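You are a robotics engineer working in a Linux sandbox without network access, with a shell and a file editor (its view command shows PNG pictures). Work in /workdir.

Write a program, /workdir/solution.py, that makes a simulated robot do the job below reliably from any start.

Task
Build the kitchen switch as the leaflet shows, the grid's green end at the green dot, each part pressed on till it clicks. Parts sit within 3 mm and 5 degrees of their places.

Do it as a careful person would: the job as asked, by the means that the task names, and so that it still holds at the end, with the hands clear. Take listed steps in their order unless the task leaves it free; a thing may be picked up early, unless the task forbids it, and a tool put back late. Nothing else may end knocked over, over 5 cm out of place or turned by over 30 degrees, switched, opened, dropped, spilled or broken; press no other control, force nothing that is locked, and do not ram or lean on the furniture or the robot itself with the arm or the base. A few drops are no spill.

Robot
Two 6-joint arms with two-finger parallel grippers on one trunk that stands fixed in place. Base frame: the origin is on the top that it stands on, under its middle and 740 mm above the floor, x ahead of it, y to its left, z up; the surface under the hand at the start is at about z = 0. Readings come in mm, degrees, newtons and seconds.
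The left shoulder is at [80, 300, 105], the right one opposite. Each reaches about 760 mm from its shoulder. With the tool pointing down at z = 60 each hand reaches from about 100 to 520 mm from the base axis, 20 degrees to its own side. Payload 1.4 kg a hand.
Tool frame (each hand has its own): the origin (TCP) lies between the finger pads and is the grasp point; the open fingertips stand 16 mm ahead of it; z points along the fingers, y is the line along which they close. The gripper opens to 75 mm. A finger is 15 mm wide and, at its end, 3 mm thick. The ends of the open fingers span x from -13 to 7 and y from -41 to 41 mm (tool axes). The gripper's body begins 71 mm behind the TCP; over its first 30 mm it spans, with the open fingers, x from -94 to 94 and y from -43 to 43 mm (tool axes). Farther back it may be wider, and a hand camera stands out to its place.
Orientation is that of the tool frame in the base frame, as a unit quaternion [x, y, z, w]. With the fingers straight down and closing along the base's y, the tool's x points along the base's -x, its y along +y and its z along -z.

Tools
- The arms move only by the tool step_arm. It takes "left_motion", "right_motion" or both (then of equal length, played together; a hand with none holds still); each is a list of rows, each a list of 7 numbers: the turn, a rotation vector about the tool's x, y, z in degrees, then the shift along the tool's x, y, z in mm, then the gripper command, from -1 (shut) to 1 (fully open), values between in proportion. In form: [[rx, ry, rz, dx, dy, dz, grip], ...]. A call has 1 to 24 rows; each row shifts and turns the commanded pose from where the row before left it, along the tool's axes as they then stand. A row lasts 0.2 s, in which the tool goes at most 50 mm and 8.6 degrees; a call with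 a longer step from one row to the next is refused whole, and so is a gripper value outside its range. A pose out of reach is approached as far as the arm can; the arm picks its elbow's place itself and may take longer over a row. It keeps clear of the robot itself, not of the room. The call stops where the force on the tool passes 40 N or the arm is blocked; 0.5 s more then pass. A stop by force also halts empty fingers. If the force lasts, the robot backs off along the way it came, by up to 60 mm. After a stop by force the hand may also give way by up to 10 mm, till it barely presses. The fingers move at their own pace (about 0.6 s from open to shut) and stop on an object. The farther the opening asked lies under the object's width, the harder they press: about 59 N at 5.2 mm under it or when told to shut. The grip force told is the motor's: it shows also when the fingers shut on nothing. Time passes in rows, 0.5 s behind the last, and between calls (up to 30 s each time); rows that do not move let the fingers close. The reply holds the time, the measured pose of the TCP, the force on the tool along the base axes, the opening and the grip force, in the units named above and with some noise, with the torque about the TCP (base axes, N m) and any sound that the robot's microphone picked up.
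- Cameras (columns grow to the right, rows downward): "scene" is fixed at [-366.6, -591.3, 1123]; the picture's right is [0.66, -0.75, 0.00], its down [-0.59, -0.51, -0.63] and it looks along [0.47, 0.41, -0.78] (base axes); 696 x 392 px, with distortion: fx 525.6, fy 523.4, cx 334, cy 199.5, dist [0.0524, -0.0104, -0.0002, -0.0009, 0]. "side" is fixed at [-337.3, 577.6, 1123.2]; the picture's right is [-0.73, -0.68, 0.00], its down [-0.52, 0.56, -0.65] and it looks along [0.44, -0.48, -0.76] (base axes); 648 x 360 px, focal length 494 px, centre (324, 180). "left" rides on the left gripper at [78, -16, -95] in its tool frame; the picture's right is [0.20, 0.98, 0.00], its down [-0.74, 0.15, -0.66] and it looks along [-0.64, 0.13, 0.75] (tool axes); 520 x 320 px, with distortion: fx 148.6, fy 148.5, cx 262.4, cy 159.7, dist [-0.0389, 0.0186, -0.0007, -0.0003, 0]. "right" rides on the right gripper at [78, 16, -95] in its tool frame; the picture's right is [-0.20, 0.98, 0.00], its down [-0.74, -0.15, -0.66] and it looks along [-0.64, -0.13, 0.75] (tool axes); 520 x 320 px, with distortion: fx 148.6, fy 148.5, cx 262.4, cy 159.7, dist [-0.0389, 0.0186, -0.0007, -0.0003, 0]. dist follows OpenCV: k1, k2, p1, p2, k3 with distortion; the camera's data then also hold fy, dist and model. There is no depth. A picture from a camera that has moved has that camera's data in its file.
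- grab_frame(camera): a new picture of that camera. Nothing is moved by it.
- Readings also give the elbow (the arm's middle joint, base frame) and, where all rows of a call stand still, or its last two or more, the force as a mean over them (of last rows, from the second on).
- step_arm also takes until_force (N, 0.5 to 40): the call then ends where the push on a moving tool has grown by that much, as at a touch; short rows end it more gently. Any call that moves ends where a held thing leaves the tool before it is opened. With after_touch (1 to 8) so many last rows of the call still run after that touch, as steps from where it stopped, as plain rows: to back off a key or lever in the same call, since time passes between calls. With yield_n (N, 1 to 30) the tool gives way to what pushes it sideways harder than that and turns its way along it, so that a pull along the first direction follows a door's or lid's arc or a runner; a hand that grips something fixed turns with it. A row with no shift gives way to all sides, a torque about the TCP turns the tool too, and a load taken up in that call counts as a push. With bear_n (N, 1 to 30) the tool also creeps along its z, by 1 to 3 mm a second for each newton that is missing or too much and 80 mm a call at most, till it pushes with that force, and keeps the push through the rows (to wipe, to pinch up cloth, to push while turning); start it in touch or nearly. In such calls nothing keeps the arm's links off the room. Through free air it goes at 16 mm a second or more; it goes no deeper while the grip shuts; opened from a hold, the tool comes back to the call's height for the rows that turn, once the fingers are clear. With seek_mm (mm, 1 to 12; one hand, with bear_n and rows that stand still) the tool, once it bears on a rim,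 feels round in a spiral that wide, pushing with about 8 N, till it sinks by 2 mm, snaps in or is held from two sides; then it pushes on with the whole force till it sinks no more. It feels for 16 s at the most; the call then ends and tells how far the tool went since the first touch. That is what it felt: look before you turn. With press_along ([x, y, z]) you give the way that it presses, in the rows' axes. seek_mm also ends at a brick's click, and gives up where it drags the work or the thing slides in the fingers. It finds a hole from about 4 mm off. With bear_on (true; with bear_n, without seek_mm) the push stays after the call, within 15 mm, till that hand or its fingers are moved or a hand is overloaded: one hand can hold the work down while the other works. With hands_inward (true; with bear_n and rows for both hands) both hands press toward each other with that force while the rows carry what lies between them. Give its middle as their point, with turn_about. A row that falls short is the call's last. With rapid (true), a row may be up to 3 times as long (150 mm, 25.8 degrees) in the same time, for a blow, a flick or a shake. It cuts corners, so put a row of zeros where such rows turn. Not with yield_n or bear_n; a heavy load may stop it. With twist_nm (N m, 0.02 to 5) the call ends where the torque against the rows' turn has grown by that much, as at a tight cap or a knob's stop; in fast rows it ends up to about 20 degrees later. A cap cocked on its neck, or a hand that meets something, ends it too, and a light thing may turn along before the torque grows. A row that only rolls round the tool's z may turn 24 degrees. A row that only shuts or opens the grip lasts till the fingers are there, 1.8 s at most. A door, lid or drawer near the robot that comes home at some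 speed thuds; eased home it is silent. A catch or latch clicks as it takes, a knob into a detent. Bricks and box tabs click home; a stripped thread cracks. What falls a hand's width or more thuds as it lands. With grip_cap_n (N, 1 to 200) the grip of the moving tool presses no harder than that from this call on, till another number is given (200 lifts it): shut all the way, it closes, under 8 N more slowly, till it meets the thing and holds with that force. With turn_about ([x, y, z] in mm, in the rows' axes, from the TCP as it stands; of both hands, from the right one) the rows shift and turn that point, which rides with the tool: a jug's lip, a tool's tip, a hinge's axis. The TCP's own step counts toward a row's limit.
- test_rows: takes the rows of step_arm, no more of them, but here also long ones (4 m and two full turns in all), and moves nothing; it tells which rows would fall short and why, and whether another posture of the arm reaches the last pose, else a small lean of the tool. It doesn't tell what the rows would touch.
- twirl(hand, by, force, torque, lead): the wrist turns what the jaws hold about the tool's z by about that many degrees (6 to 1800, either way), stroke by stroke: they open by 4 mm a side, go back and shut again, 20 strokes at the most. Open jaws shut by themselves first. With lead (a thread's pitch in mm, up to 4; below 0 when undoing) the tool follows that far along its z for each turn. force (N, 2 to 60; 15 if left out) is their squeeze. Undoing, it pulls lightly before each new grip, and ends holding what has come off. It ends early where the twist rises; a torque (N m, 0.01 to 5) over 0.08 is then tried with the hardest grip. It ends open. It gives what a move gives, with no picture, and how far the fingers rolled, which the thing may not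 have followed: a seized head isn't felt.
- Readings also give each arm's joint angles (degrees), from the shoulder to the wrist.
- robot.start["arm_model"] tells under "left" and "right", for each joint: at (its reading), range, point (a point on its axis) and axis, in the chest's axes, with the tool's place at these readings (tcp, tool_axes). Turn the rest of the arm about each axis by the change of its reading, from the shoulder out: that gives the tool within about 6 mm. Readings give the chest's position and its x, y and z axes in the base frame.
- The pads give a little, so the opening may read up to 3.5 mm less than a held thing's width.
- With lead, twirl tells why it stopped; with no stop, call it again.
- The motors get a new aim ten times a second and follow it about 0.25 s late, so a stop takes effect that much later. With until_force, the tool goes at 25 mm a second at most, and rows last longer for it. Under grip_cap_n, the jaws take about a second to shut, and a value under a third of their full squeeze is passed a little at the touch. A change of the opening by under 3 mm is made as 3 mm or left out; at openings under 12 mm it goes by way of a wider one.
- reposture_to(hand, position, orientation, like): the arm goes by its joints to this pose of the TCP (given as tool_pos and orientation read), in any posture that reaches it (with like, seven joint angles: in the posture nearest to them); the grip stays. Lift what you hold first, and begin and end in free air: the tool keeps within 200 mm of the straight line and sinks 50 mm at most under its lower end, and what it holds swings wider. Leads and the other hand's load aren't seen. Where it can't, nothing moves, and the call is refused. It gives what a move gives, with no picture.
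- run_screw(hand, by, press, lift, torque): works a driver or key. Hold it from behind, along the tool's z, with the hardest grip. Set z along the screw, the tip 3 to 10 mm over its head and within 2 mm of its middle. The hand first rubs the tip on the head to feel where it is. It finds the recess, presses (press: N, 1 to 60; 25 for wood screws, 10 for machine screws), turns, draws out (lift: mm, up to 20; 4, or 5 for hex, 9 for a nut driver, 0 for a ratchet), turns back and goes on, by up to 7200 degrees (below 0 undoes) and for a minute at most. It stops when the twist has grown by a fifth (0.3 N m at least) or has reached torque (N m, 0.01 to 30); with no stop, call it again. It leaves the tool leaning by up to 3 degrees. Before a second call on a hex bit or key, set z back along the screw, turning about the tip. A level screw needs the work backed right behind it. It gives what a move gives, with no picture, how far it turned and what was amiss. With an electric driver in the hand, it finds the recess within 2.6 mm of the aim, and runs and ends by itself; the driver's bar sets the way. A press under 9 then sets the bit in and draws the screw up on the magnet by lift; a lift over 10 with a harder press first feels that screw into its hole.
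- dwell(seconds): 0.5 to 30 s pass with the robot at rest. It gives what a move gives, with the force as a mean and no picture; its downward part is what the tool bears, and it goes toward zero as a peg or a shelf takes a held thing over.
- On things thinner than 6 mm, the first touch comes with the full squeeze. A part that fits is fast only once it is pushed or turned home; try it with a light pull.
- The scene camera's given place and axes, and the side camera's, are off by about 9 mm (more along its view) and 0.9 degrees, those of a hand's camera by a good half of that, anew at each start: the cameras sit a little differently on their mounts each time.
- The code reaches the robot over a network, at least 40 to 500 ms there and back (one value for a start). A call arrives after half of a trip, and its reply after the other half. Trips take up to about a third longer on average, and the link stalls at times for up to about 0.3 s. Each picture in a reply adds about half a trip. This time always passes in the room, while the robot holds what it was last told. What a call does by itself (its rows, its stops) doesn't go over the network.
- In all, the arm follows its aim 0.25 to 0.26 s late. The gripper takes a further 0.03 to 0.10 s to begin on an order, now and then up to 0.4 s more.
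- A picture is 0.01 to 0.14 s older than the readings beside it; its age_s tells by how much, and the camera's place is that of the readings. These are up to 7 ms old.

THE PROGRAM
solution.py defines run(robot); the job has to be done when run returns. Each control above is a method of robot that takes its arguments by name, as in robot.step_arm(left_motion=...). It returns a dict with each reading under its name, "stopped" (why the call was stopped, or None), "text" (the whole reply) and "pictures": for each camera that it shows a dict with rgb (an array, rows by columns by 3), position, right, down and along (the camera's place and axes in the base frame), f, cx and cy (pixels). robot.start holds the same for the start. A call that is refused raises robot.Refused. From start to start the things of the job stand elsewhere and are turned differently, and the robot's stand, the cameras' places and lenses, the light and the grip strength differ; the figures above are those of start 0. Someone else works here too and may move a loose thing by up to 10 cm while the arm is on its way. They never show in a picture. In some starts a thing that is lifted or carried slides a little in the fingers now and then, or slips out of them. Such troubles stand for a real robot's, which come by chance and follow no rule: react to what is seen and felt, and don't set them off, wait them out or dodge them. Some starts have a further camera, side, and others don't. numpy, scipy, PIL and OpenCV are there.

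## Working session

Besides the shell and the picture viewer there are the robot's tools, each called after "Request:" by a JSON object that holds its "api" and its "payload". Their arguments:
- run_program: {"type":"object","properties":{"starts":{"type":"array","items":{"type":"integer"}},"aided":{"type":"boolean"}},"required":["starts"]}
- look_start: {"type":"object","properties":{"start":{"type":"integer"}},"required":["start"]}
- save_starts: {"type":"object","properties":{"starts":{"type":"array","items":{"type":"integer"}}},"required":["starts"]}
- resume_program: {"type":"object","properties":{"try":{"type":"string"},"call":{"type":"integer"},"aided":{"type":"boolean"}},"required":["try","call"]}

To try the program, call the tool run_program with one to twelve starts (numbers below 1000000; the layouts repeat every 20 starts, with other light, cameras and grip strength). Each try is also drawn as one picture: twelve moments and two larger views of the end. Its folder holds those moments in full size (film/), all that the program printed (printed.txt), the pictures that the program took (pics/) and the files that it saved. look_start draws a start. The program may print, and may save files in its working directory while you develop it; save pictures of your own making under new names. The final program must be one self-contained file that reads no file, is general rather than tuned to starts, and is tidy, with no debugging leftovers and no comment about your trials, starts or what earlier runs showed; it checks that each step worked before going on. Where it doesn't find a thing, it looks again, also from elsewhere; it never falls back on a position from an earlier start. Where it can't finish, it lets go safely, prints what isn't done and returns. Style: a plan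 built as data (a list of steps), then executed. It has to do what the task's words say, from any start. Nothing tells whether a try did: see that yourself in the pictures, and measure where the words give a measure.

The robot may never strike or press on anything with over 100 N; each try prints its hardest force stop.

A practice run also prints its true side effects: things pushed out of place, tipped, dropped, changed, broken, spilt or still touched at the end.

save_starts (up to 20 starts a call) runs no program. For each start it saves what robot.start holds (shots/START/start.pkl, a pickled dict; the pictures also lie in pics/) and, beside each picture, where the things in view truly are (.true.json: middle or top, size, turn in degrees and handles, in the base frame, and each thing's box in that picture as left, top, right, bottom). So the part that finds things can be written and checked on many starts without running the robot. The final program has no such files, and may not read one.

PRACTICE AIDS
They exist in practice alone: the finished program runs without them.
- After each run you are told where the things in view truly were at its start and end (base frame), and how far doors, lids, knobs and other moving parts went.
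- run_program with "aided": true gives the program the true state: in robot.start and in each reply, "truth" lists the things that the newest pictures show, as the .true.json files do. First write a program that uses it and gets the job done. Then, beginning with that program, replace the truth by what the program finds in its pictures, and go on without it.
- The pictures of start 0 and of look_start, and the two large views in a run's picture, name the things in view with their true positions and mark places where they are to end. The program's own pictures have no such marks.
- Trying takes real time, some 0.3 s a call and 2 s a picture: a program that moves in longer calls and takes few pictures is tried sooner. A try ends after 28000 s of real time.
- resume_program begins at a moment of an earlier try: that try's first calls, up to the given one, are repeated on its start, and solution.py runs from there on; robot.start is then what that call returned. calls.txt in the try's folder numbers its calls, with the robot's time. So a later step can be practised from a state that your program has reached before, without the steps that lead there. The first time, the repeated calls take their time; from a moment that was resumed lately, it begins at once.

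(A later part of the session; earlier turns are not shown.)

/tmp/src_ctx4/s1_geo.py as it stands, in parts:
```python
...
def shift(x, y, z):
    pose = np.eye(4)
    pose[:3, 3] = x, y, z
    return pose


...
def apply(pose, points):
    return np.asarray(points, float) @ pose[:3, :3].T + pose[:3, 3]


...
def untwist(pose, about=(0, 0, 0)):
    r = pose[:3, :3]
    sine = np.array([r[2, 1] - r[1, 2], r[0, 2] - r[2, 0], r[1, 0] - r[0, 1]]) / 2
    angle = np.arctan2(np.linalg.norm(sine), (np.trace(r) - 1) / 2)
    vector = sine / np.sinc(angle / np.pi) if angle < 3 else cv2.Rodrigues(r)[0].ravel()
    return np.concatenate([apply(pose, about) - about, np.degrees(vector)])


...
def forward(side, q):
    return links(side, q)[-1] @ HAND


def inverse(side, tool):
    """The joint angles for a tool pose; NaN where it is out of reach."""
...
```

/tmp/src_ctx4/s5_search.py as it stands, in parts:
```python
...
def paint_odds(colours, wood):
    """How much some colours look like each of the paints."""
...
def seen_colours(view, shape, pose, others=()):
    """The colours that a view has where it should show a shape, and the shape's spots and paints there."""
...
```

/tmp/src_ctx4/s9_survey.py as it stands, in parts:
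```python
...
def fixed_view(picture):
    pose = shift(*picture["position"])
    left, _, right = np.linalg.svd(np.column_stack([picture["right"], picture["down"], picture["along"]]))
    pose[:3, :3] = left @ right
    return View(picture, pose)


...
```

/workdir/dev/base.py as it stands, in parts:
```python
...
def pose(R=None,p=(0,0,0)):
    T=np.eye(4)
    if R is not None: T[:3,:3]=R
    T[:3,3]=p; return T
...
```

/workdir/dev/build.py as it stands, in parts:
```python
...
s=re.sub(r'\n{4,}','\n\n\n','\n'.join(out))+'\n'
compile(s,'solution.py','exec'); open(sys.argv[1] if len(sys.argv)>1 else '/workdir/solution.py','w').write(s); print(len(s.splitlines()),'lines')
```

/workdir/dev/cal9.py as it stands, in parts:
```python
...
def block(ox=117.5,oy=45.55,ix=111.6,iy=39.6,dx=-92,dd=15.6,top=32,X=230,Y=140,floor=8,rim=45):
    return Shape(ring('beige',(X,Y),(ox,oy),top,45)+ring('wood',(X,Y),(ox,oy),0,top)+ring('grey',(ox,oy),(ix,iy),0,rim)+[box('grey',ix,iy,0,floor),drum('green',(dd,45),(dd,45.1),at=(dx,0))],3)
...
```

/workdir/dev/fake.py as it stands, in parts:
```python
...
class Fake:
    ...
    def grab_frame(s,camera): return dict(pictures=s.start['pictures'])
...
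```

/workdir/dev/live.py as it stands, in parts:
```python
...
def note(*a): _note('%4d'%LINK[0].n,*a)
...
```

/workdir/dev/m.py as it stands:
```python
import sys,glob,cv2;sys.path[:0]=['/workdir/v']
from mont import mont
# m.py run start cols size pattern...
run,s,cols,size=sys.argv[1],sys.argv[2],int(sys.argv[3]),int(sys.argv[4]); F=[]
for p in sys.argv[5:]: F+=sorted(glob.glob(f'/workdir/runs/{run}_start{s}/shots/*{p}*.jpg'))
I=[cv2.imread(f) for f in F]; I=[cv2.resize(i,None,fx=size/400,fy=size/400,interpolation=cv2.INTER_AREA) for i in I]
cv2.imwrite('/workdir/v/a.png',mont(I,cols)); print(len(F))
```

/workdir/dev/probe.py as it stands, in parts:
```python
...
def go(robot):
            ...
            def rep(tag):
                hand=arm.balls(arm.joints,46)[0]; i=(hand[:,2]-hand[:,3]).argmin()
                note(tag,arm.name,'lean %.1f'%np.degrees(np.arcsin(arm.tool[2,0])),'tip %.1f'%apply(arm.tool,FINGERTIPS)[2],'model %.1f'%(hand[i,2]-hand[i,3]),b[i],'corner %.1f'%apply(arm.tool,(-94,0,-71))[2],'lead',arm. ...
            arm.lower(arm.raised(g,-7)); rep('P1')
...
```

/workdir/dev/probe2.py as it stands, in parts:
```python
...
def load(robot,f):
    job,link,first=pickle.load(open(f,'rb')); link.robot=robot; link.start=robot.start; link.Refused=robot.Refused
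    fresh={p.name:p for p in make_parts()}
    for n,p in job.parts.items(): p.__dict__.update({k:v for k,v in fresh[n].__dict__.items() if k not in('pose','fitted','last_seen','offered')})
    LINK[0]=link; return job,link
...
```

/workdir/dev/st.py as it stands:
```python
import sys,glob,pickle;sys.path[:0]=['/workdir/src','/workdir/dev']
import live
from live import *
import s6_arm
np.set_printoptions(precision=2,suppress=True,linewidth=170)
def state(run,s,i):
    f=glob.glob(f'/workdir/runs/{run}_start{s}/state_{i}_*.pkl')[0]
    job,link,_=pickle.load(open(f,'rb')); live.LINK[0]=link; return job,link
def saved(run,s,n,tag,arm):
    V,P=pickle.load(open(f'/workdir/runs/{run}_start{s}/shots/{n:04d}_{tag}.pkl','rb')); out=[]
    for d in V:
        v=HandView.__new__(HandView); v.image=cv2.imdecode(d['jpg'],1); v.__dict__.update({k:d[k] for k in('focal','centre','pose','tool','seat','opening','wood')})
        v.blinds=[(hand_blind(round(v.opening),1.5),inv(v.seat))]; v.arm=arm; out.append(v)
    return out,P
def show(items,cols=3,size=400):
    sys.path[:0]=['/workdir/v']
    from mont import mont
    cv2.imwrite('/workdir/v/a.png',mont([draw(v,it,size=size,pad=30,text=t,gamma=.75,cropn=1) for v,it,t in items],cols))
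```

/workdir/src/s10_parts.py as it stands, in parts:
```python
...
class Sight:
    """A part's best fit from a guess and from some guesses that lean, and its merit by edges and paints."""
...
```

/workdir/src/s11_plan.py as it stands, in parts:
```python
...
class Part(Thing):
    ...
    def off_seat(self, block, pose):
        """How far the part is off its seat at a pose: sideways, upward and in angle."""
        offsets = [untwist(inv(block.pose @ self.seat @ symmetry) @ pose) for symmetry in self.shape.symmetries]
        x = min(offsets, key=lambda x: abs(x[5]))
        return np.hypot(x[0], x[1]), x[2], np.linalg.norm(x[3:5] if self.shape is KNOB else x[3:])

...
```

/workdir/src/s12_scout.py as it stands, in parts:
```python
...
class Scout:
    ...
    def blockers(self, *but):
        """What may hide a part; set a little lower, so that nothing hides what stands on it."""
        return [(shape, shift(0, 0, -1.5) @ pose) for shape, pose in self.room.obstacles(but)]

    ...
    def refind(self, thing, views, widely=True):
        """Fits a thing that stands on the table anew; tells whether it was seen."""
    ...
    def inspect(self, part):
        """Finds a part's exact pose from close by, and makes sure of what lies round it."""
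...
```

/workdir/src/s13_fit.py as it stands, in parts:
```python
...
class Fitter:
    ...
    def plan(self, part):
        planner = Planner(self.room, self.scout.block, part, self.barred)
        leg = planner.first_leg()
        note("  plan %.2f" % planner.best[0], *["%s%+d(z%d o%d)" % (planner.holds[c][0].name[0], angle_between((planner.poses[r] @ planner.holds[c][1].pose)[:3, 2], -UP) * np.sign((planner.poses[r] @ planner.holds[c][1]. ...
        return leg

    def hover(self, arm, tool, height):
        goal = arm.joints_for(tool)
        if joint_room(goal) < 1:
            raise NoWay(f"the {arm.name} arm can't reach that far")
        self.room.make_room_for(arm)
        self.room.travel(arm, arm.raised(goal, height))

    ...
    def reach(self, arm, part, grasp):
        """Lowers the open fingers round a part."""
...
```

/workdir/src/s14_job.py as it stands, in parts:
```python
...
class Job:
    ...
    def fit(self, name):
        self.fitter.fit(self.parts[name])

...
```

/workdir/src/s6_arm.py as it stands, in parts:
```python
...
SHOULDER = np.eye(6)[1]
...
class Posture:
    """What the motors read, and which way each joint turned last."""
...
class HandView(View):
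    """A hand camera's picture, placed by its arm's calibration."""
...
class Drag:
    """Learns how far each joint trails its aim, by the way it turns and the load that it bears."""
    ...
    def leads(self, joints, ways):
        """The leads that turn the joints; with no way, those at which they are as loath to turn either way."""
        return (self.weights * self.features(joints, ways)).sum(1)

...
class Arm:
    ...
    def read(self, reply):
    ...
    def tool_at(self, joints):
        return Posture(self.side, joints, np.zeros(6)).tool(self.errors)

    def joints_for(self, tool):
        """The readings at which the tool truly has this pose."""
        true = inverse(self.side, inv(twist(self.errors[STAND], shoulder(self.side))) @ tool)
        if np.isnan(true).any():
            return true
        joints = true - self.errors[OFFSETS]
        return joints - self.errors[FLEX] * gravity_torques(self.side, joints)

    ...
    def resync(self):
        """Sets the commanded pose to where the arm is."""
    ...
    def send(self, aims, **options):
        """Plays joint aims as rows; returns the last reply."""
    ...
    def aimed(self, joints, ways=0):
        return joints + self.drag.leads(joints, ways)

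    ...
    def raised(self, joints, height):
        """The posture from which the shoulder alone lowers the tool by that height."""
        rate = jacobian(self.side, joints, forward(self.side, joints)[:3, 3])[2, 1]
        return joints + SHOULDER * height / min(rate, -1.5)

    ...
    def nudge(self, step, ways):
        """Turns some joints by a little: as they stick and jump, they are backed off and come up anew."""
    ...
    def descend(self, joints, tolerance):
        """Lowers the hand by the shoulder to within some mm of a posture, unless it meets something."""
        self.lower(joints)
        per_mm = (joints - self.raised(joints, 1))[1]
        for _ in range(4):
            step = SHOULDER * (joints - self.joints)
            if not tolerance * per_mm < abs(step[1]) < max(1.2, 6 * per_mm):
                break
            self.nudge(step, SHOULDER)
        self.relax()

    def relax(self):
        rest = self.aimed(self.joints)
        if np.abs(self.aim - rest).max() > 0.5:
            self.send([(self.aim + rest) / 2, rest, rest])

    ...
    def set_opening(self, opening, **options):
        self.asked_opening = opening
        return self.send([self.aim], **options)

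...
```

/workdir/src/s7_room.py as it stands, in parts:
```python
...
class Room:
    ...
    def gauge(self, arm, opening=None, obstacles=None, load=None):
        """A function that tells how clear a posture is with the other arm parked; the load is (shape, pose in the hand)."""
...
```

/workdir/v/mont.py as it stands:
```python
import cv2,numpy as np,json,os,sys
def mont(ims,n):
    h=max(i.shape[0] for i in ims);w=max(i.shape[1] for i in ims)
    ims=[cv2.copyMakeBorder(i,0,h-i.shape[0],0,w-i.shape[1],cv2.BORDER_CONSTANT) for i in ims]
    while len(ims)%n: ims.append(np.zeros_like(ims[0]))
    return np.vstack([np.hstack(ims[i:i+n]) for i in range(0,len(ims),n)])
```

View /workdir/v/a.png

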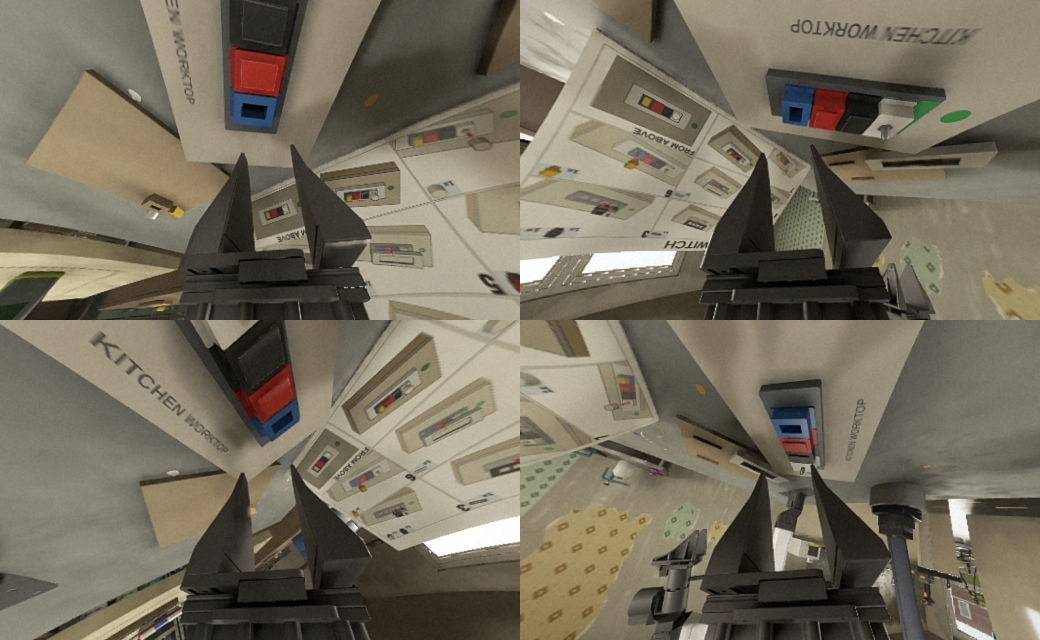

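```bash
cd /workdir; cat >> dev/st.py <<'E'
import json
def picview(f,arm,opening=40):
    d=json.load(open(f[:-4]+'.json')); d['rgb']=cv2.imread(f)[...,::-1].copy()
    tool=fixed_view(d).pose@inv(MOUNTS[arm.side]@shift(0,0,0)); 
    nominal=np.eye(4); nominal[:3,:3]=MOUNTS[arm.side][:3,:3]; nominal[:3,3]=MOUNTS[arm.side][:3,3]
    a=copy.copy(arm); a.posture=Posture(arm.side,inverse(arm.side,tool),np.zeros(6)); a.opening=opening
    return HandView(d,a)
E
cat > /tmp/a.py <<'E'
import sys;sys.path[:0]=['/workdir/dev']
from st import *
job,link=state('016',0,5); sc=job.scout; part=job.parts['fuse module']; arm=job.room.arms[1]
V,P=saved('016',0,491,'inspect',arm)
W=[picview(f'/workdir/runs/016_start0/pics/{n}_right.png',arm) for n in (538,540,543,546)]
for v,w in zip(V,W): print(untwist(inv(v.pose)@w.pose))
fix=inv(W[2].pose)@V[2].pose; W[3].pose=W[3].pose@fix
V.append(W[3])
sc.refind(sc.block,V,False)
others=sc.blockers(part,*sc.boards.values())
s=Sight(part,sc.block.pose@part.seat,V,others); print(s.merit,part.off_seat(sc.block,s.pose))
for v in V:
    c,_,p=seen_colours(v,part.shape,s.pose,others); o=dict(zip(PAINTS,paint_odds(c,v.wood)))
    print({k:((p==k).sum(),o[k][p==k].mean().round(2)) for k in set(p)})
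E
cd /tmp && python3 a.py
```

```text
[-0.38  0.84  0.81  0.02  0.08  0.05]
[-0.21 -0.31 -0.22 -0.09 -0.01 -0.02]
[-0.58  0.73  0.7   0.01  0.08  0.02]
0.08279713800484849 (np.float64(0.2919993493626172), np.float64(-0.2947515590877927), np.float64(1.8277757278835878))
{np.str_('blue'): (np.int64(203), np.float32(0.87))}
{np.str_('blue'): (np.int64(169), np.float32(0.99))}
{np.str_('blue'): (np.int64(145), np.float32(0.89))}
{np.str_('blue'): (np.int64(192), np.float32(0.85)), np.str_('dark'): (np.int64(6), np.float32(0.0))}
```

```bash
cd /workdir; dev/n 016 0 330 365 "push|land|slip|spot" | head -14; echo ==12; grep -n TROUBLE runs/016_start12/notes.txt | cut -c1-100;  echo ==1; grep -n TROUBLE runs/016_start1/notes.txt | cut -c1-100; echo ==2;  grep -n TROUBLE runs/016_start2/notes.txt | cut -c1-100; echo ==3; grep -n TROUBLE runs/016_start3/notes.txt | cut -c1-100; ls runs/016_start0/pics | grep png | awk -F_ '$1>345 && $1<385' | tr '\n' ' '
```

```text
 330 recognised red switch 0.06 None
 330 TROUBLE the red switch is no longer where it was
 330 STEP fit red switch
 347 recognised red switch 0.25 (([330.58, -251.22, 28.81]), 0)
 358 recognised red switch 0.30 (([330.47, -250.82, 30.01]), 0)
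 358 HOME? red switch 0.30 210.5 -19.0 14.4 False 0
 358 plan 1.00 r+0(z10 o46) r+0(z29 o46)
 364 miss [0.48 0.22 2.64]
==12
115: 295 TROUBLE the right arm can't reach that far
118: 295 TROUBLE the right arm can't reach that far
121: 295 TROUBLE the right arm can't reach that far
==1
73: 226 TROUBLE the fingers didn't get round the dimmer
88: 257 TROUBLE the fingers didn't get round the dimmer
177: 408 TROUBLE there is no way to take the black switch
263: 560 TROUBLE there is no way to take the fuse module
284: 587 TROUBLE the fuse module slipped out of the fingers
399: 777 TROUBLE the fingers didn't get round the knob
427: 806 TROUBLE the fingers didn't get round the knob
455: 833 TROUBLE the fingers didn't get round the knob
==2
197: 440 TROUBLE the fuse module slipped out of the fingers
==3
348_right.png 350_right.png 354_right.png 358_right.png 361_right.png 365_right.png 371_right.png 373_right.png 376_right.png 378_right.png 381_right.png 383_right.png 
```

```bash
cd /workdir; dev/n 016 12 270 310 "push|land|slip" | head -30; echo ==1; dev/n 016 1 180 275 "push|land|slip" | head -44
```

```text
 272 grasp 0.44 0.95 [-0.43 0.01 -0.48 0.19 -0.17 0.1] 29.1
 273 put down [-2.88 0.32 0.57 0.22 -0.42 0.38] 0.5702440152965664
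 285 refind block 0.49 [-0.14 0.1 0.16 -0.32 -0.04 0.06]
 285 recognised black switch 0.37 (([315.38, -24.5 , 64.88]), 0)
 285 HOME? black switch 0.37 112.9 15.9 20.0 False 0
 285 plan 1.19 r+0(z45 o46) r+0(z29 o46)
 288 spot 0.31 1.00 [1.25 0.11 0.16 -0.29 -0.27 -0.45]
 292 spot 0.42 1.00 [1.55 0.41 -0.11 0.35 -0.75 0.08]
 292 miss [0.53 -0.58 0.33]
 293 opening 29.0 29.7
 295 grasp 0.36 0.79 [0.18 0.07 -0.24 -0.44 -0.01 0.08] 29.0
 295 plan 0.80 r+6(z87 o46) r+0(z29 o46)
 295 TROUBLE the right arm can't reach that far
 295 STEP fit black switch
 295 plan 1.30 r+6(z87 o46) r+0(z29 o46)
 295 TROUBLE the right arm can't reach that far
 295 STEP fit black switch
 295 plan 1.80 r+6(z87 o46) r+0(z29 o46)
 295 TROUBLE the right arm can't reach that far
 295 STEP fit black switch
 295 plan 2.01 r+6(z87 o46) r+0(z45 o46) r-14(z45 o46) r-14(z29 o46)
 298 grasp 0.31 0.80 [0.11 -0.12 -0.11 -0.41 -0.06 -0.13] 29.0
 299 put down [-1.68 1.78 -0.79 0.52 -0.14 -0.63] -0.7864461608930355
==1
 181 spot 0.59 1.00 [0.09 0.5 -0.15 -0.42 -0.38 0.2]
 181 miss [2.49 0.33 -0.6]
 186 spot 0.59 1.00 [0.08 0.4 -0.02 -0.6 -0.19 0.45]
 186 miss [2.35 -0.71 -1.01]
 187 opening 27.3 28.1
 189 grasp 0.49 0.84 [0.32 -0.64 0.25 -0.14 -0.6 0.2] 27.3
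 189 plan 2.78 r-5(z53 o44) r+8(z9 o44) r-51(z9 o46) r+35(z29 o46)
 191 grasp 0.48 0.84 [0.45 -0.6 0.28 -0.11 -0.66 -0.31] 27.3
 192 put down [1.94 -0.39 -0.29 0.01 -0.01 -0.55] 1.9227137759486936
 207 recognised dimmer 0.32 (([269.88, -399.6 , 22.73]), 86)
 207 HOME? dimmer 0.32 308.5 -30.3 99.5 False 0
 207 plan 2.05 r-51(z11 o46) r+35(z29 o46)
 210 spot 0.48 1.00 [-0.98 -1.04 0.67 -0.18 -0.04 -0.25]
 214 spot 0.45 1.00 [-1.19 -1.25 0.52 0.21 -0.13 -0.17]
 214 miss [5.17 -3.37 -0.73]
 219 spot 0.37 1.00 [-1.19 -0.92 0.35 -0.74 -0.06 -0.01]
 219 miss [4.21 -2.79 -0.81]
 225 spot 0.36 1.00 [-0.97 -0.89 0.67 -0.56 0. 0.07]
 225 miss [3.79 -2.08 -0.49]
 226 TROUBLE the fingers didn't get round the dimmer
 226 STEP fit dimmer
 235 recognised dimmer 0.37 (([272.04, -401.57, 22.08]), 87)
 235 HOME? dimmer 0.37 310.4 -30.9 101.4 False 0
 235 plan 2.56 r-51(z10 o46) r+35(z29 o46)
 239 spot 0.44 1.00 [-0.18 -1.03 0.63 0.07 0.53 0.17]
 245 spot 0.50 1.00 [-0.51 -1.17 0.25 -0.59 0.38 0.17]
 245 miss [4.25 -1.72 0.04]
 251 spot 0.48 1.00 [-0.41 -1.41 0.53 -0.76 0.42 0.16]
 251 miss [4.01 1.23 -0.57]
 256 spot 0.47 1.00 [-0.4 -1.42 0.58 -0.57 0.48 0.23]
 256 miss [4.09 -0.03 -0.81]
 257 TROUBLE the fingers didn't get round the dimmer
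 257 STEP fit dimmer
 267 recognised dimmer 0.39 (([272.45, -402.39, 21.54]), 86)
 267 HOME? dimmer 0.39 311.2 -31.5 101.7 False 0
 267 plan 2.63 r-43(z10 o46) r+42(z29 o46)
 270 spot 0.48 1.00 [0.64 -0.64 0.33 0.2 -0.21 0.54]
 274 spot 0.47 1.00 [0.51 -0.8 0.18 -0.25 -1.24 0.88]
 274 miss [4.05 -0.55 -0.33]
```

```bash
cd /workdir; dev/n 016 1 274 300 "push|slip" | head -16; echo ...; dev/n 016 1 748 870 "push|slip|bore|spot|land" | head -40; python3 dev/m.py 016 1 4 300 0214_spot 0245_spot 0256_spot 0274_spot 077?_spot 080?_spot
```

```text
 274 spot 0.47 1.00 [0.51 -0.8 0.18 -0.25 -1.24 0.88]
 274 miss [4.05 -0.55 -0.33]
 275 land 0 0.52
 278 spot 0.48 1.00 [0.24 -0.89 -0.04 -0.16 -0.11 0.56]
 278 miss [3.68 -0.71 -0.17]
 279 land 0 0.48
 282 spot 0.47 1.00 [0.15 -0.98 -0.16 -0.55 -0.15 0.39]
 282 miss [2.96 -0.6 -0.17]
 283 opening 29.0 29.7
 285 grasp 0.36 0.54 [-0.5 -0.25 0.31 0.2 1.89 0.42] 29.0
 285 plan 1.17 r-46(z53 o46) r+39(z29 o46)
 288 grasp 0.33 0.54 [0.05 -0.31 1.1 0.03 0.03 0.52] 29.0
 288 block 0.66 [-0.27 -1.17 0.14 -0.15 0.03 -0.12]
 289 land 1 0.50
 290 peck 0.0 0.0 [-1.36 -0.02 16.87 1.59 -0.96 0.08] lead [-0.58 1.41 0.06 -0.44 -0.06 -0.17]
 291 slid [0.23 -0.5 14.32 0.3 1.98 0.92] lead [-1.24 0.66 1. -3.09 -1.2 -0.23]
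...
 752 refind block 0.49 [0.33 0.46 0.08 -0. -0.05 0.1]
 752 recognised fuse carrier 0.64 (([185.5 , -40.69, 63.32]), 1)
 752 HOME? fuse carrier 0.64 0.4 0.3 1.0 True 1
 752 STEP fit knob
 761 recognised knob 0.37 (([235.65, -309.84, 17.31]), 5)
 761 HOME? knob 0.37 240.3 -56.8 4.5 False 0
 761 plan 1.00 r+4(z9 o37) r+0(z66 o37)
 768 miss [0.38 -0.85 3.95]
 772 miss [0.59 -1.01 3.7]
 776 miss [1.08 -1.23 3.48]
 777 TROUBLE the fingers didn't get round the knob
 777 STEP fit knob
 787 recognised knob 0.61 (([235.18, -309.77, 17.76]), 2)
 787 HOME? knob 0.61 239.5 -56.3 2.0 False 0
 787 plan 1.05 r+1(z10 o37) r+0(z66 o37)
 795 miss [0.86 0.51 3.97]
 801 miss [0.62 -1.08 3.7]
 805 miss [1. -0.25 3.3]
 806 TROUBLE the fingers didn't get round the knob
 806 STEP fit knob
 816 recognised knob 0.58 (([235.65, -310.6 , 17.44]), 0)
 816 HOME? knob 0.58 240.4 -56.7 0.1 False 0
 816 plan 1.00 r+0(z10 o37) r+0(z66 o37)
 823 miss [-0.06 -0.02 3.43]
 828 miss [-0.39 -0.76 3.13]
 832 miss [-0.95 0.01 3.23]
 833 TROUBLE the fingers didn't get round the knob
 833 STEP fit knob
 842 recognised knob 0.54 (([235.36, -309.66, 17.96]), 1)
 842 HOME? knob 0.54 239.5 -56.1 1.1 False 0
 842 plan 1.00 r-1(z10 o37) r+0(z66 o37)
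 848 miss [-0.18 -0.33 2.78]
 852 miss [1.12 -1.82 2.84]
 859 miss [0.36 -0.22 2.47]
 860 opening 19.7 21.1
 862 grasp 0.15 0.50 [-0.14 -0.48 0.3 -0.17 -0.05 0.01] 19.7
 862 plan 0.50 r-17(z56 o37) r+0(z66 o37)
 864 grasp 0.24 0.48 [0.03 -0.22 0.01 -0.29 0.42 0.] 19.7
 864 block 0.69 [-0.04 -0.7 0.53 0.15 -0.1 -0.06]
 866 peck 0.0 0.0 [-0.79 0.85 0.57 1.54 0.84 -1.21] lead [-0.76 1.48 0.27 -0.66 -0.56 -0.77]
8
```

View /workdir/v/a.png

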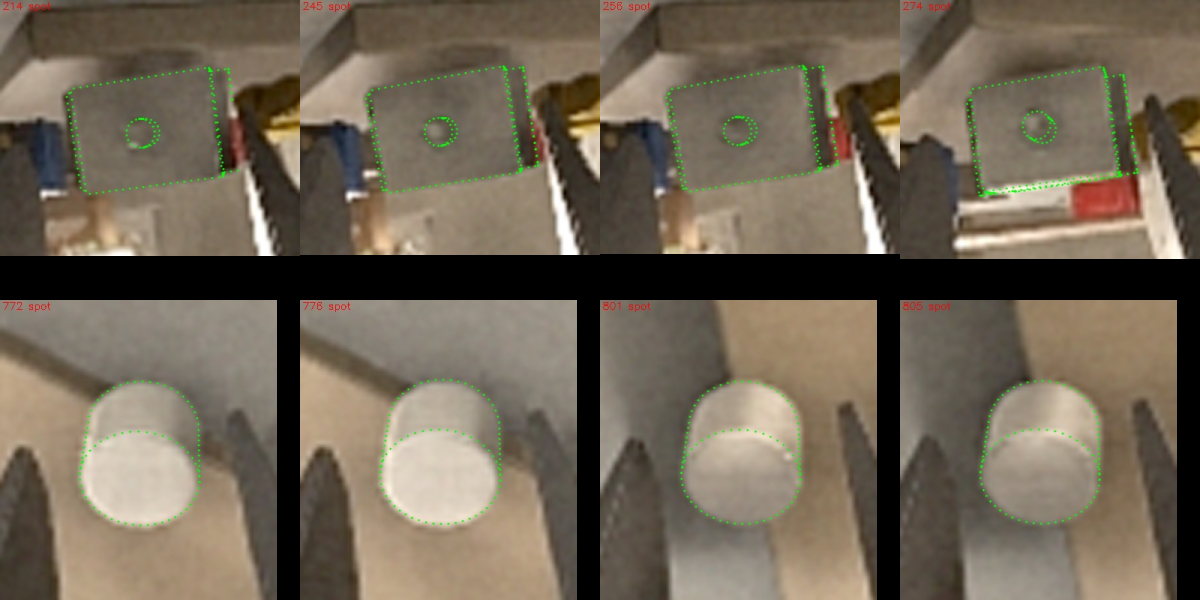

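```bash
cd /workdir; python3 - <<'E'
import re
p='src/s6_arm.py'; s=open(p).read()
s=s.replace("""            self.nudge(step, SHOULDER)
        self.relax()
""","""            self.nudge(step, SHOULDER)
        was, aim = self.joints, self.aim  # DEV
        self.relax()
        note("   descend", was - joints, "lead", aim - was, "relax", self.joints - was, "%.2f" % per_mm)  # DEV
""")
open(p,'w').write(s)
E
ls runs/016_start1/state*; cat > solution.py <<'E'
import sys;sys.path[:0]=['/workdir/dev']
import live
from live import *
def run(robot):
    import probe2
    job,link=probe2.load(robot,'/workdir/runs/016_start1/state_8_752.pkl'); fit=job.fitter; part=job.parts['knob']
    np.set_printoptions(precision=2)
    job.scout.inspect(part)
    arm,part.pose,grasp,_,_=fit.plan(part)
    arm.set_opening(grasp.opening)
    try: fit.reach(arm,part,grasp)
    except Trouble as t: print(t)
    g=arm.joints_for(part.pose@grasp.pose)
    print(g,untwist(inv(part.pose@grasp.pose)@arm.tool_at(g)),arm.drag.leads(g,0),arm.drag.leads(g,1),arm.errors)
E
```

```text
runs/016_start1/state_1_112.pkl
runs/016_start1/state_2_164.pkl
runs/016_start1/state_3_318.pkl
runs/016_start1/state_4_417.pkl
runs/016_start1/state_5_475.pkl
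runs/016_start1/state_6_615.pkl
runs/016_start1/state_7_666.pkl
runs/016_start1/state_8_752.pkl
```

Request:
{"api": "resume_program", "payload": {"try": "016_start1", "call": 752, "aided": true}}

```text
start 1: the program ran to its end; ended at 2093 s after 26 calls; force stops 0; side effects: none; picture: runs/019_start1/film.png
truly, at the start (base frame, mm): switch mounting block middle [244.0, -83.0, 23.0], turned 154.0 degrees; switch grid middle [388.0, 257.0, 16.0], turned 71.0 degrees; dimmer module middle [227.0, -416.0, 21.0], turned -19.0 degrees; black switch module middle [433.0, -424.0, 20.0], turned -98.0 degrees; red switch module middle [425.0, -290.0, 20.0], turned 41.0 degrees; fuse module middle [327.0, -432.0, 20.0], turned -123.0 degrees; switch cover plate middle [221.0, 241.0, 16.0], turned 44.0 degrees; fuse carrier middle [276.0, -352.0, 16.0], turned 166.0 degrees; dimmer knob middle [222.0, -314.0, 17.0], turned 29.0 degrees; switch module board middle [331.0, -337.0, 13.0], turned -90.0 degrees; switch frame board middle [292.0, 212.0, 9.0], turned -84.0 degrees; switch leaflet middle [561.0, 8.0, 133.0], turned -88.0 degrees
truly, at the end (base frame, mm): switch mounting block middle [212.0, -61.0, 23.0], turned 154.0 degrees; switch grid middle [212.0, -61.0, 47.0], turned 154.0 degrees; dimmer module middle [245.0, -77.0, 53.0], turned 155.0 degrees; black switch module middle [223.0, -66.0, 49.0], turned 154.0 degrees; red switch module middle [201.0, -56.0, 49.0], turned 154.0 degrees; fuse module middle [178.0, -45.0, 48.0], turned -26.0 degrees; switch cover plate middle [212.0, -61.0, 52.0], turned -25.0 degrees; fuse carrier middle [178.0, -45.0, 64.0], turned -26.0 degrees; dimmer knob middle [222.0, -314.0,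 17.0], turned 29.0 degrees; switch module board middle [331.0, -337.0, 13.0], turned -90.0 degrees; switch frame board middle [292.0, 212.0, 9.0], turned -84.0 degrees; switch leaflet middle [561.0, 8.0, 133.0], turned -88.0 degrees
the fingers didn't get round the knob
[  7.53 -12.85 139.56  56.5   89.96 -57.86] [ 0.02  0.04  0.01 -0.01  0.    0.  ] [-0.5  -0.05  0.08 -0.39 -0.1  -0.35] [0.05 0.66 1.04 0.35 0.92 0.41] [ 1.06  0.43 -1.16 -2.28 -0.2  -2.88  0.    0.03  0.08  0.45  0.85 -0.   -0.02 -0.03 -0.01 -0.02 -0.01 -0.    3.91  4.93 -6.59  0.51  0.1  -0.4  -0.09  3.24  0.75 -0.18
 -0.56  0.  ]
```

```bash
cd /workdir; dev/n 019 1 760 | head -40
```

```text
 761 recognised knob 0.51 (([235.76, -309.51, 17.58]), 1)
 761 bore -1 0.68 0.97
 761 bore -1 0.86 1.00
 761 bore -1 0.72 1.01
 761 bore -1 0.93 0.99
 761 bore -1 0.68 0.97
 761 bore -1 0.86 1.00
 761 bore -1 0.72 1.01
 761 bore -1 0.93 0.99
 761 bore -1 0.68 0.97
 761 bore -1 0.86 1.00
 761 bore -1 0.72 1.01
 761 bore -1 0.93 0.99
 761 bore vote 2.330612536519185
 761 plan 1.01 r+0(z10 o37) r+0(z66 o37)
 764 spot 0.37 1.00 [0.01 0.46 -0.11 0.17 0.26 0.01]
 766 land 2 0.48
 768 descend [0.05 -0.3 -0.81 0.66 0.34 0.19] lead [-0.55 0.97 0.89 -1.04 -0.44 -0.54] relax [0.08 -0. -0.02 0.15 0.09 0.09] 0.42
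 769 spot 0.52 1.00 [0.1 0.04 -0.45 -0.04 -0.31 0.03]
 769 miss [-0.35 -1.57 4.85]
 770 land 0 0.77
 772 descend [0.07 -0.08 -0.73 0.75 0.26 0.19] lead [-0.57 0.76 0.8 -1.13 -0.36 -0.54] relax [0.06 -0.07 0.02 0.11 0.03 0.02] 0.42
 773 spot 0.49 1.00 [0.09 0.1 -0.45 -0.01 -0.56 0.03]
 773 miss [-0.74 -0.54 3.59]
 774 land 0 0.47
 776 descend [0.05 -0.12 -0.74 0.85 0.25 0.2] lead [-0.55 0.79 0.81 -1.23 -0.35 -0.55] relax [0.05 0.02 -0.01 0.12 0.05 0.01] 0.42
 777 spot 0.49 1.00 [0.19 -0.02 -0.4 -0.3 -0.33 0.07]
 777 miss [-0.85 -0.36 3.62]
```

```bash
cd /workdir; for s in 1 0 2 3 12; do echo == $s; grep -E "pressed|put down" runs/016_start$s/notes.txt | sed -E 's/ +/ /g; s/\[ /[/g' | awk '{ if ($2=="pressed") printf "P%s ", $5; else printf "d%s ", $6}'; echo; grep miss runs/016_start$s/notes.txt | sed -E 's/ +/ /g; s/\[ /[/g; s/ \]/]/; s/miss //' | tr '\n' ';' | cut -c1-900; echo; done; grep -E "^ *76[0-9]|^ *77" runs/019_start1/calls.txt | head -3; tail -12 runs/019_start1/calls.txt
```

```text
== 1
P-1.17 d-0.29 P-1.12 d1.76 P-1.54 P-1.39 d-1.15 P-1.1 P-0.93 d-0.51 P-1.53 P-1.45 
 130 [0.24 0.36 0.41]; 181 [2.49 0.33 -0.6]; 186 [2.35 -0.71 -1.01]; 214 [5.17 -3.37 -0.73]; 219 [4.21 -2.79 -0.81]; 225 [3.79 -2.08 -0.49]; 245 [4.25 -1.72 0.04]; 251 [4.01 1.23 -0.57]; 256 [4.09 -0.03 -0.81]; 274 [4.05 -0.55 -0.33]; 278 [3.68 -0.71 -0.17]; 282 [2.96 -0.6 -0.17]; 335 [2.78 -0.81 -0.73]; 341 [1.04 -0.29 -1.63]; 369 [-0.67 0.22 2.78]; 374 [-1.12 0.33 1.69]; 434 [1.66 0.64 0.53]; 491 [1.36 0.7 0.15]; 518 [3.54 0.58 -0.11]; 523 [2.37 0.29 -1.07]; 576 [0.06 -0.21 3.13]; 580 [0.08 -0.13 1.9]; 633 [-1.12 1.09 -0.83]; 683 [2.9 0.4 1.46]; 688 [3.43 0.28 1.07]; 693 [2.9 0.16 0.19]; 719 [1.72 0.75 -0.23]; 768 [0.38 -0.85 3.95]; 772 [0.59 -1.01 3.7]; 776 [1.08 -1.23 3.48]; 795 [0.86 0.51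 3.97]; 801 [0.62 -1.08 3.7]; 805 [1. -0.25 3.3]; 823 [-0.06 -0.02 3.43]; 828 [-0.39 -0.76 3.13]; 832 [-0.95 0.01 3.23]; 848 [-0.18 -0.33 2.78]; 852 [1.12 -1.82 2.84]; 859 [0.36 -0.22 2.47];

== 0
P-0.23 d1.53 P0.22 P-0.54 d1.32 P-0.69 d0.72 P-0.46 
 129 [1.19 -0.04 -1.33]; 181 [2.51 -0.21 -0.54]; 185 [2.52 -0.25 -0.78]; 209 [0.22 -1.06 1.43]; 258 [0.09 0.05 -1.12]; 311 [2.37 -0.16 -1.78]; 364 [0.48 0.22 2.64]; 368 [0.05 0.41 2.15]; 419 [0.74 0.06 -1.24]; 445 [0.04 0.48 2.21]; 450 [-1.45 -0.43 2.8]; 454 [-1.57 -0.26 1.68];

== 2
P-0.57 P-0.48 d1.74 P-0.82 d1.27 P-1.16 d0.4 d5.06 P-0.84 P-1.3 d0.21 P-1. P-1.28 
 127 [0.05 -1.29 -0.55]; 177 [-0.24 -1.18 0.65]; 232 [2.08 0.69 2.31]; 237 [1.83 0.19 1.11]; 265 [1.5 1.73 -0.72]; 332 [1.2 0.11 0.68]; 356 [1.45 -1.15 0.91]; 410 [0.06 0.46 -0.43]; 435 [1. -0.73 0.69]; 482 [1.12 -0.04 1.75]; 509 [-0.23 1.25 -0.69]; 560 [1.42 1.69 -2.68]; 566 [2.25 0.94 -2.36]; 570 [2.3 0.7 -2.21]; 620 [0.85 0.62 0.4]; 644 [0.03 0.58 0.04]; 710 [0.14 0.83 0.5];

== 3
P-0.87 d0.57 P-0.88 d-1.23 P-1.42 d1.47 P-1.11 d2.51 P-1.81 P-1.05 d-0. P-1.63 P-1.43 
 124 [-0.27 0.34 0.89]; 180 [-0.48 0.35 0.58]; 207 [0.75 0.16 0.24]; 267 [-0.17 -0.8 -1.84]; 272 [0.23 0.29 -0.84]; 303 [3.83 -1.78 -0.93]; 310 [1.1 -0.55 -0.9]; 378 [0.5 -1.53 0.31]; 408 [-0.75 -0.82 0.48]; 465 [-0.41 1.36 0.21]; 492 [2.48 0.19 -0.39]; 497 [1.9 -0.26 0.41]; 554 [-1.61 0.29 1.22]; 603 [0.37 -1.05 1.44]; 630 [2.85 0.41 -0.89]; 635 [1.23 -0. -0.59]; 699 [0.54 -1.63 0.48];

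== 12
P-0.86 d0.49 P-0.93 d0.57 d-0.79 P-1.39 d0.2 P-1.26 d0.83 P-0.83 P-1.27 P-1.57 d0.13 P-1.61 
 129 [-0.03 0.67 -0.41]; 180 [-1.16 -0.93 -1.63]; 209 [0.18 -1.32 -0.61]; 266 [-0.33 -0.26 0.22]; 292 [0.53 -0.58 0.33]; 317 [2.19 0.13 0.48]; 393 [-0.03 0.06 -1.6]; 420 [0.5 0.88 0.66]; 480 [0.79 0.49 0.68]; 506 [-0.7 1.33 -0.58]; 565 [-0.21 2.06 -0.71]; 623 [0.79 -0.64 -1.57]; 688 [-0.25 0.19 0.07]; 716 [-0.44 -0.67 -0.26];

77 198.8 s grab_frame
760 2052.2 s step_arm
761 2052.7 s grab_frame
767 2068.2 s step_arm
768 2069.7 s step_arm
769 2070.1 s grab_frame
770 2073.9 s step_arm
771 2077.7 s step_arm
772 2079.2 s step_arm
773 2079.6 s grab_frame
774 2083.4 s step_arm
775 2087.1 s step_arm
776 2088.6 s step_arm
777 2089.0 s grab_frame
778 2092.8 s step_arm
```

```bash
cd /workdir; cat > solution.py <<'E'
import sys;sys.path[:0]=['/workdir/dev']
import live
from live import *
def run(robot):
    import probe2
    job,link=probe2.load(robot,'/workdir/runs/016_start1/state_8_752.pkl'); fit=job.fitter; part=job.parts['knob']
    np.set_printoptions(precision=2)
    job.scout.inspect(part)
    arm,part.pose,grasp,_,_=fit.plan(part)
    arm.set_opening(grasp.opening)
    fit.hover(arm,part.pose@grasp.pose,45)
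    g=arm.joints_for(part.pose@grasp.pose); j0=arm.joints; print(g,j0)
    for h in (40,30,20,12,8,5,3,0,-3):
        t=j0+SHOULDER*(arm.raised(g,h)-j0)
        r=arm.send([arm.aimed(t,SHOULDER)]*3)
        print(h,'tip',apply(arm.tool,FINGERTIPS),'dq',arm.joints-t,'F',arm.force,r['right_wrist_torque'],'gap %.1f'%job.room.gauge(arm,obstacles=[])(arm.joints))
    cv2.imwrite('p.png',robot.grab_frame(camera='scene')['pictures']['scene']['rgb'][...,::-1])
E
```

```text
(no output)
```

Request:
{"api": "resume_program", "payload": {"try": "016_start1", "call": 752, "aided": true}}

```text
start 1: the program ran to its end; ended at 2074 s after 21 calls; force stops 0; side effects: none; picture: runs/020_start1/film.png
truly, at the start (base frame, mm): switch mounting block middle [244.0, -83.0, 23.0], turned 154.0 degrees; switch grid middle [388.0, 257.0, 16.0], turned 71.0 degrees; dimmer module middle [227.0, -416.0, 21.0], turned -19.0 degrees; black switch module middle [433.0, -424.0, 20.0], turned -98.0 degrees; red switch module middle [425.0, -290.0, 20.0], turned 41.0 degrees; fuse module middle [327.0, -432.0, 20.0], turned -123.0 degrees; switch cover plate middle [221.0, 241.0, 16.0], turned 44.0 degrees; fuse carrier middle [276.0, -352.0, 16.0], turned 166.0 degrees; dimmer knob middle [222.0, -314.0, 17.0], turned 29.0 degrees; switch module board middle [331.0, -337.0, 13.0], turned -90.0 degrees; switch frame board middle [292.0, 212.0, 9.0], turned -84.0 degrees; switch leaflet middle [561.0, 8.0, 133.0], turned -88.0 degrees
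truly, at the end (base frame, mm): switch mounting block middle [212.0, -61.0, 23.0], turned 154.0 degrees; dimmer module middle [245.0, -77.0, 53.0], turned 155.0 degrees; black switch module middle [223.0, -66.0, 49.0], turned 154.0 degrees; red switch module middle [201.0, -56.0, 49.0], turned 154.0 degrees; fuse module middle [178.0, -45.0, 48.0], turned -26.0 degrees; switch cover plate middle [212.0, -61.0, 52.0], turned -25.0 degrees; fuse carrier middle [178.0, -45.0, 64.0], turned -26.0 degrees; dimmer knob middle [222.0, -314.0, 17.0], turned 29.0 degrees; switch module board middle [331.0, -337.0, 13.0], turned -90.0 degrees; switch frame board middle [292.0, 212.0, 9.0], turned -84.0 degrees
[  9.64  -9.34 137.75  55.83  94.84 -41.  ] [  9.41 -28.61 137.66  55.6   94.65 -40.95]
40 tip [ 254.92 -307.65   60.37] dq [ 0.02  0.01 -0.08  0.12  0.05  0.06] F [-1.3 -0.1 -0.6] [-0.04, 0.01, -0.01] gap 35.0
30 tip [ 251.61 -308.71   48.91] dq [ 0.01  0.01 -0.26  0.31  0.17  0.04] F [-0.9  1.   0.1] [-0.02, 0.01, -0.01] gap 35.0
20 tip [ 247.43 -309.49   38.09] dq [ 0.08 -0.1  -0.47  0.58  0.25  0.13] F [-0.7  0.6  0.8] [-0.02, 0.01, 0.0] gap 33.7
12 tip [ 243.62 -310.45   29.52] dq [ 0.08 -0.21 -0.58  0.74  0.3   0.1 ] F [-0.5 -0.5  1.5] [0.0, 0.0, -0.04] gap 26.0
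8 tip [ 241.11 -310.67   24.87] dq [ 0.11 -0.12 -0.64  0.86  0.26  0.16] F [-0.4  0.9  1. ] [-0.01, -0.01, 0.0] gap 21.7
5 tip [ 239.84 -310.99   21.66] dq [ 0.13 -0.15 -0.67  0.81  0.3   0.18] F [-0.8  0.  -0.1] [-0.06, 0.02, -0.02] gap 18.6
3 tip [ 238.83 -311.43   19.74] dq [ 0.13 -0.29 -0.64  0.8   0.37  0.18] F [0.3 0.2 0.8] [-0.02, 0.05, -0.02] gap 16.8
0 tip [ 237.49 -311.49   15.84] dq [ 0.18 -0.06 -0.69  0.66  0.35  0.17] F [-0.2 -0.4  1. ] [-0.02, 0.03, 0.0] gap 13.1
-3 tip [ 235.36 -311.9    12.51] dq [ 0.23  0.   -0.71  0.74  0.41  0.22] F [-0.5  0.5  0.5] [0.01, -0.01, 0.0] gap 10.0
```

```bash
cd /workdir; cat > /tmp/a.py <<'E'
import sys;sys.path[:0]=['/workdir/dev']
from st import *
for s in (1,3):
  for i in range(1,9):
    job,link=state('016',s,i); a=job.room.arms[1]; print(s,i,a.drag.weights[:,0],a.drag.weights[:,1],a.drag.weights[:,2])
E
(cd /tmp; python3 a.py); python3 - <<'E'
s=open('/workdir/solution.py').read()
s=s.replace("""    g=arm.joints_for(part.pose@grasp.pose); j0=arm.joints; print(g,j0)
    for h in (40,30,20,12,8,5,3,0,-3):""","""    j=arm.joints; arm.resync(); print('moved',arm.joints-j); arm.drag=Drag(arm.side)
    g=arm.joints_for(part.pose@grasp.pose); j0=arm.joints; print(g,j0)
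    for h in (40,20,0,20,45,0):""").replace(""",r['right_wrist_torque'],'gap %.1f'%job.room.gauge(arm,obstacles=[])(arm.joints))""",")")
open('/workdir/solution.py','w').write(s)
E
```

```text
1 1 [-0.24 -0.42  0.28 -0.21  0.11  0.04] [0.59 1.35 1.08 0.83 0.99 0.77] [ 0.   -0.02 -0.01 -0.03 -0.26  0.01]
1 2 [-0.   -0.23  0.1   0.21  0.1   0.19] [0.6  1.35 1.09 0.83 1.   0.78] [ 0.    0.   -0.01 -0.02 -0.33  0.01]
1 3 [-0.28 -0.35  0.39 -0.28 -0.05 -0.03] [0.59 1.35 1.03 0.82 1.06 0.75] [ 0.   -0.02  0.01 -0.09 -0.27  0.02]
1 4 [-0.36 -0.16  0.   -0.16  0.39 -0.19] [0.58 1.35 1.02 0.82 1.06 0.77] [ 0.   -0.04 -0.02 -0.1  -0.25  0.01]
1 5 [-0.17 -0.46  0.23 -0.5   0.35 -0.11] [0.58 1.46 1.   0.81 1.04 0.77] [ 0.   -0.09 -0.02 -0.1  -0.24  0.02]
1 6 [-0.07 -0.17 -0.12 -0.18 -0.13  0.06] [0.56 1.46 1.01 0.8  1.03 0.77] [ 0.   -0.08  0.12 -0.21 -0.24  0.01]
1 7 [-0.1  -0.03 -0.48  0.21  0.04  0.14] [0.55 1.46 1.   0.81 1.03 0.77] [ 0.   -0.08  0.15 -0.21 -0.24  0.01]
1 8 [-0.3  -0.34  0.04 -0.25  0.02 -0.39] [0.55 1.46 1.01 0.81 1.03 0.77] [ 0.   -0.06  0.19 -0.21 -0.22  0.01]
3 1 [ 0.05 -0.24 -0.22  0.28  0.02 -0.07] [0.62 1.29 1.11 0.91 0.78 1.17] [ 0.   -0.04 -0.15  0.14 -0.29  0.01]
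3 2 [ 0.05 -0.24 -0.22  0.28  0.02 -0.07] [0.62 1.29 1.11 0.91 0.78 1.17] [ 0.   -0.04 -0.15  0.14 -0.29  0.01]
3 3 [-0.03 -0.46  0.01 -0.15  0.   -0.01] [0.62 1.36 0.91 0.81 0.77 1.08] [ 0.   -0.11 -0.12  0.08 -0.32  0.  ]
3 4 [ 0.05 -0.3  -0.43 -0.33  0.18  0.21] [0.61 1.35 0.91 0.8  0.83 1.07] [ 0.   -0.06 -0.21  0.06 -0.21 -0.  ]
3 5 [ 0.12 -0.12 -0.4   0.17  0.18  0.14] [0.59 1.37 0.92 0.78 0.84 1.03] [ 0.   -0.03 -0.14  0.01 -0.21 -0.03]
3 6 [ 0.07 -0.53  0.15 -0.26  0.18  0.1 ] [0.58 1.39 0.89 0.76 0.81 1.01] [ 0.   -0.08 -0.18  0.03 -0.24 -0.01]
3 7 [ 0.07 -0.53  0.15 -0.26  0.18  0.1 ] [0.58 1.39 0.89 0.76 0.81 1.01] [ 0.   -0.08 -0.18  0.03 -0.24 -0.01]
3 8 [ 0.17 -0.74  0.9  -0.66  0.35  0.25] [0.59 1.4  0.89 0.75 0.82 1.  ] [ 0.   -0.06 -0.11 -0.02 -0.22  0.  ]
```

Request:
{"api": "resume_program", "payload": {"try": "016_start1", "call": 752, "aided": true}}

```text
start 1: the program ran to its end; ended at 2076 s after 20 calls; force stops 0; side effects: none; picture: runs/021_start1/film.png
truly, at the start (base frame, mm): switch mounting block middle [244.0, -83.0, 23.0], turned 154.0 degrees; switch grid middle [388.0, 257.0, 16.0], turned 71.0 degrees; dimmer module middle [227.0, -416.0, 21.0], turned -19.0 degrees; black switch module middle [433.0, -424.0, 20.0], turned -98.0 degrees; red switch module middle [425.0, -290.0, 20.0], turned 41.0 degrees; fuse module middle [327.0, -432.0, 20.0], turned -123.0 degrees; switch cover plate middle [221.0, 241.0, 16.0], turned 44.0 degrees; fuse carrier middle [276.0, -352.0, 16.0], turned 166.0 degrees; dimmer knob middle [222.0, -314.0, 17.0], turned 29.0 degrees; switch module board middle [331.0, -337.0, 13.0], turned -90.0 degrees; switch frame board middle [292.0, 212.0, 9.0], turned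 -84.0 degrees; switch leaflet middle [561.0, 8.0, 133.0], turned -88.0 degrees
truly, at the end (base frame, mm): switch mounting block middle [212.0, -61.0, 23.0], turned 154.0 degrees; dimmer module middle [245.0, -77.0, 53.0], turned 155.0 degrees; black switch module middle [223.0, -66.0, 49.0], turned 154.0 degrees; red switch module middle [201.0, -56.0, 49.0], turned 154.0 degrees; fuse module middle [178.0, -45.0, 48.0], turned -26.0 degrees; switch cover plate middle [212.0, -61.0, 52.0], turned -25.0 degrees; fuse carrier middle [178.0, -45.0, 64.0], turned -26.0 degrees; dimmer knob middle [222.0, -314.0, 17.0], turned 29.0 degrees; switch module board middle [331.0, -337.0, 13.0], turned -90.0 degrees; switch frame board middle [292.0, 212.0, 9.0], turned -84.0 degrees
moved [-0.07  0.03 -0.01  0.01 -0.01 -0.03]
[-10.82  -6.76 134.58  56.14  90.33  25.72] [-11.01 -24.68 134.68  56.29  90.03  25.66]
40 tip [ 250.61 -311.94   58.03] dq [-0.18  0.43 -0.14  0.2  -0.04  0.  ] F [-0.5 -0.3  0.1]
20 tip [ 243.06 -310.03   35.98] dq [ 0.03  0.48 -0.46  0.59 -0.04  0.01] F [0.1 0.7 0. ]
0 tip [ 233.16 -308.53   15.8 ] dq [-0.1   0.28 -0.77  0.95 -0.09  0.02] F [0.8 0.8 0.8]
20 tip [ 242.36 -310.12   32.8 ] dq [-0.1   1.48 -0.41  0.38 -0.09  0.01] F [ 1.2 -0.3  0.8]
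45 tip [ 251.93 -311.86   60.45] dq [-0.07  1.27  0.08 -0.19 -0.03  0.02] F [-0.2 -0.6 -0.3]
0 tip [ 233.84 -308.43   14.85] dq [ 0.02  0.25 -0.57  0.52 -0.04  0.06] F [ 0.1 -0.4  0.6]
```

```bash
cd /workdir; python3 - <<'E'
s=open('/workdir/solution.py').read()
s=s.replace("""'F',arm.force)""","""'raw',np.delete(r['right_joint angles'],2)-arm.joints,r['right_tool_pos']-forward(-1,np.delete(r['right_joint angles'],2))[:3,3],arm.posture.torques)""")
s=s.replace("(40,20,0,20,45,0)","(45,20,0,45,100,45)")
open('/workdir/solution.py','w').write(s)
E
cat dev/t2.py | head -30
```

```text
import sys;sys.path.insert(0,'dev')
from base import *
import pickle
for s in range(0,20,3):
  d=pickle.load(open(f'shots/{s}/start.pkl','rb'))
  for h in SIDE:
    Tm=pose(Rot.from_quat(d[h+'_orientation']).as_matrix(),d[h+'_tool_pos'])
    X=(inv(Tm)@camT(d['pictures'][h]));p=d['pictures'][h]
    print(h,X[:3,3],logr(X[:3,:3]),p['f'],p['fy'],p['cx'],p['cy'],p['dist'].tolist())
```

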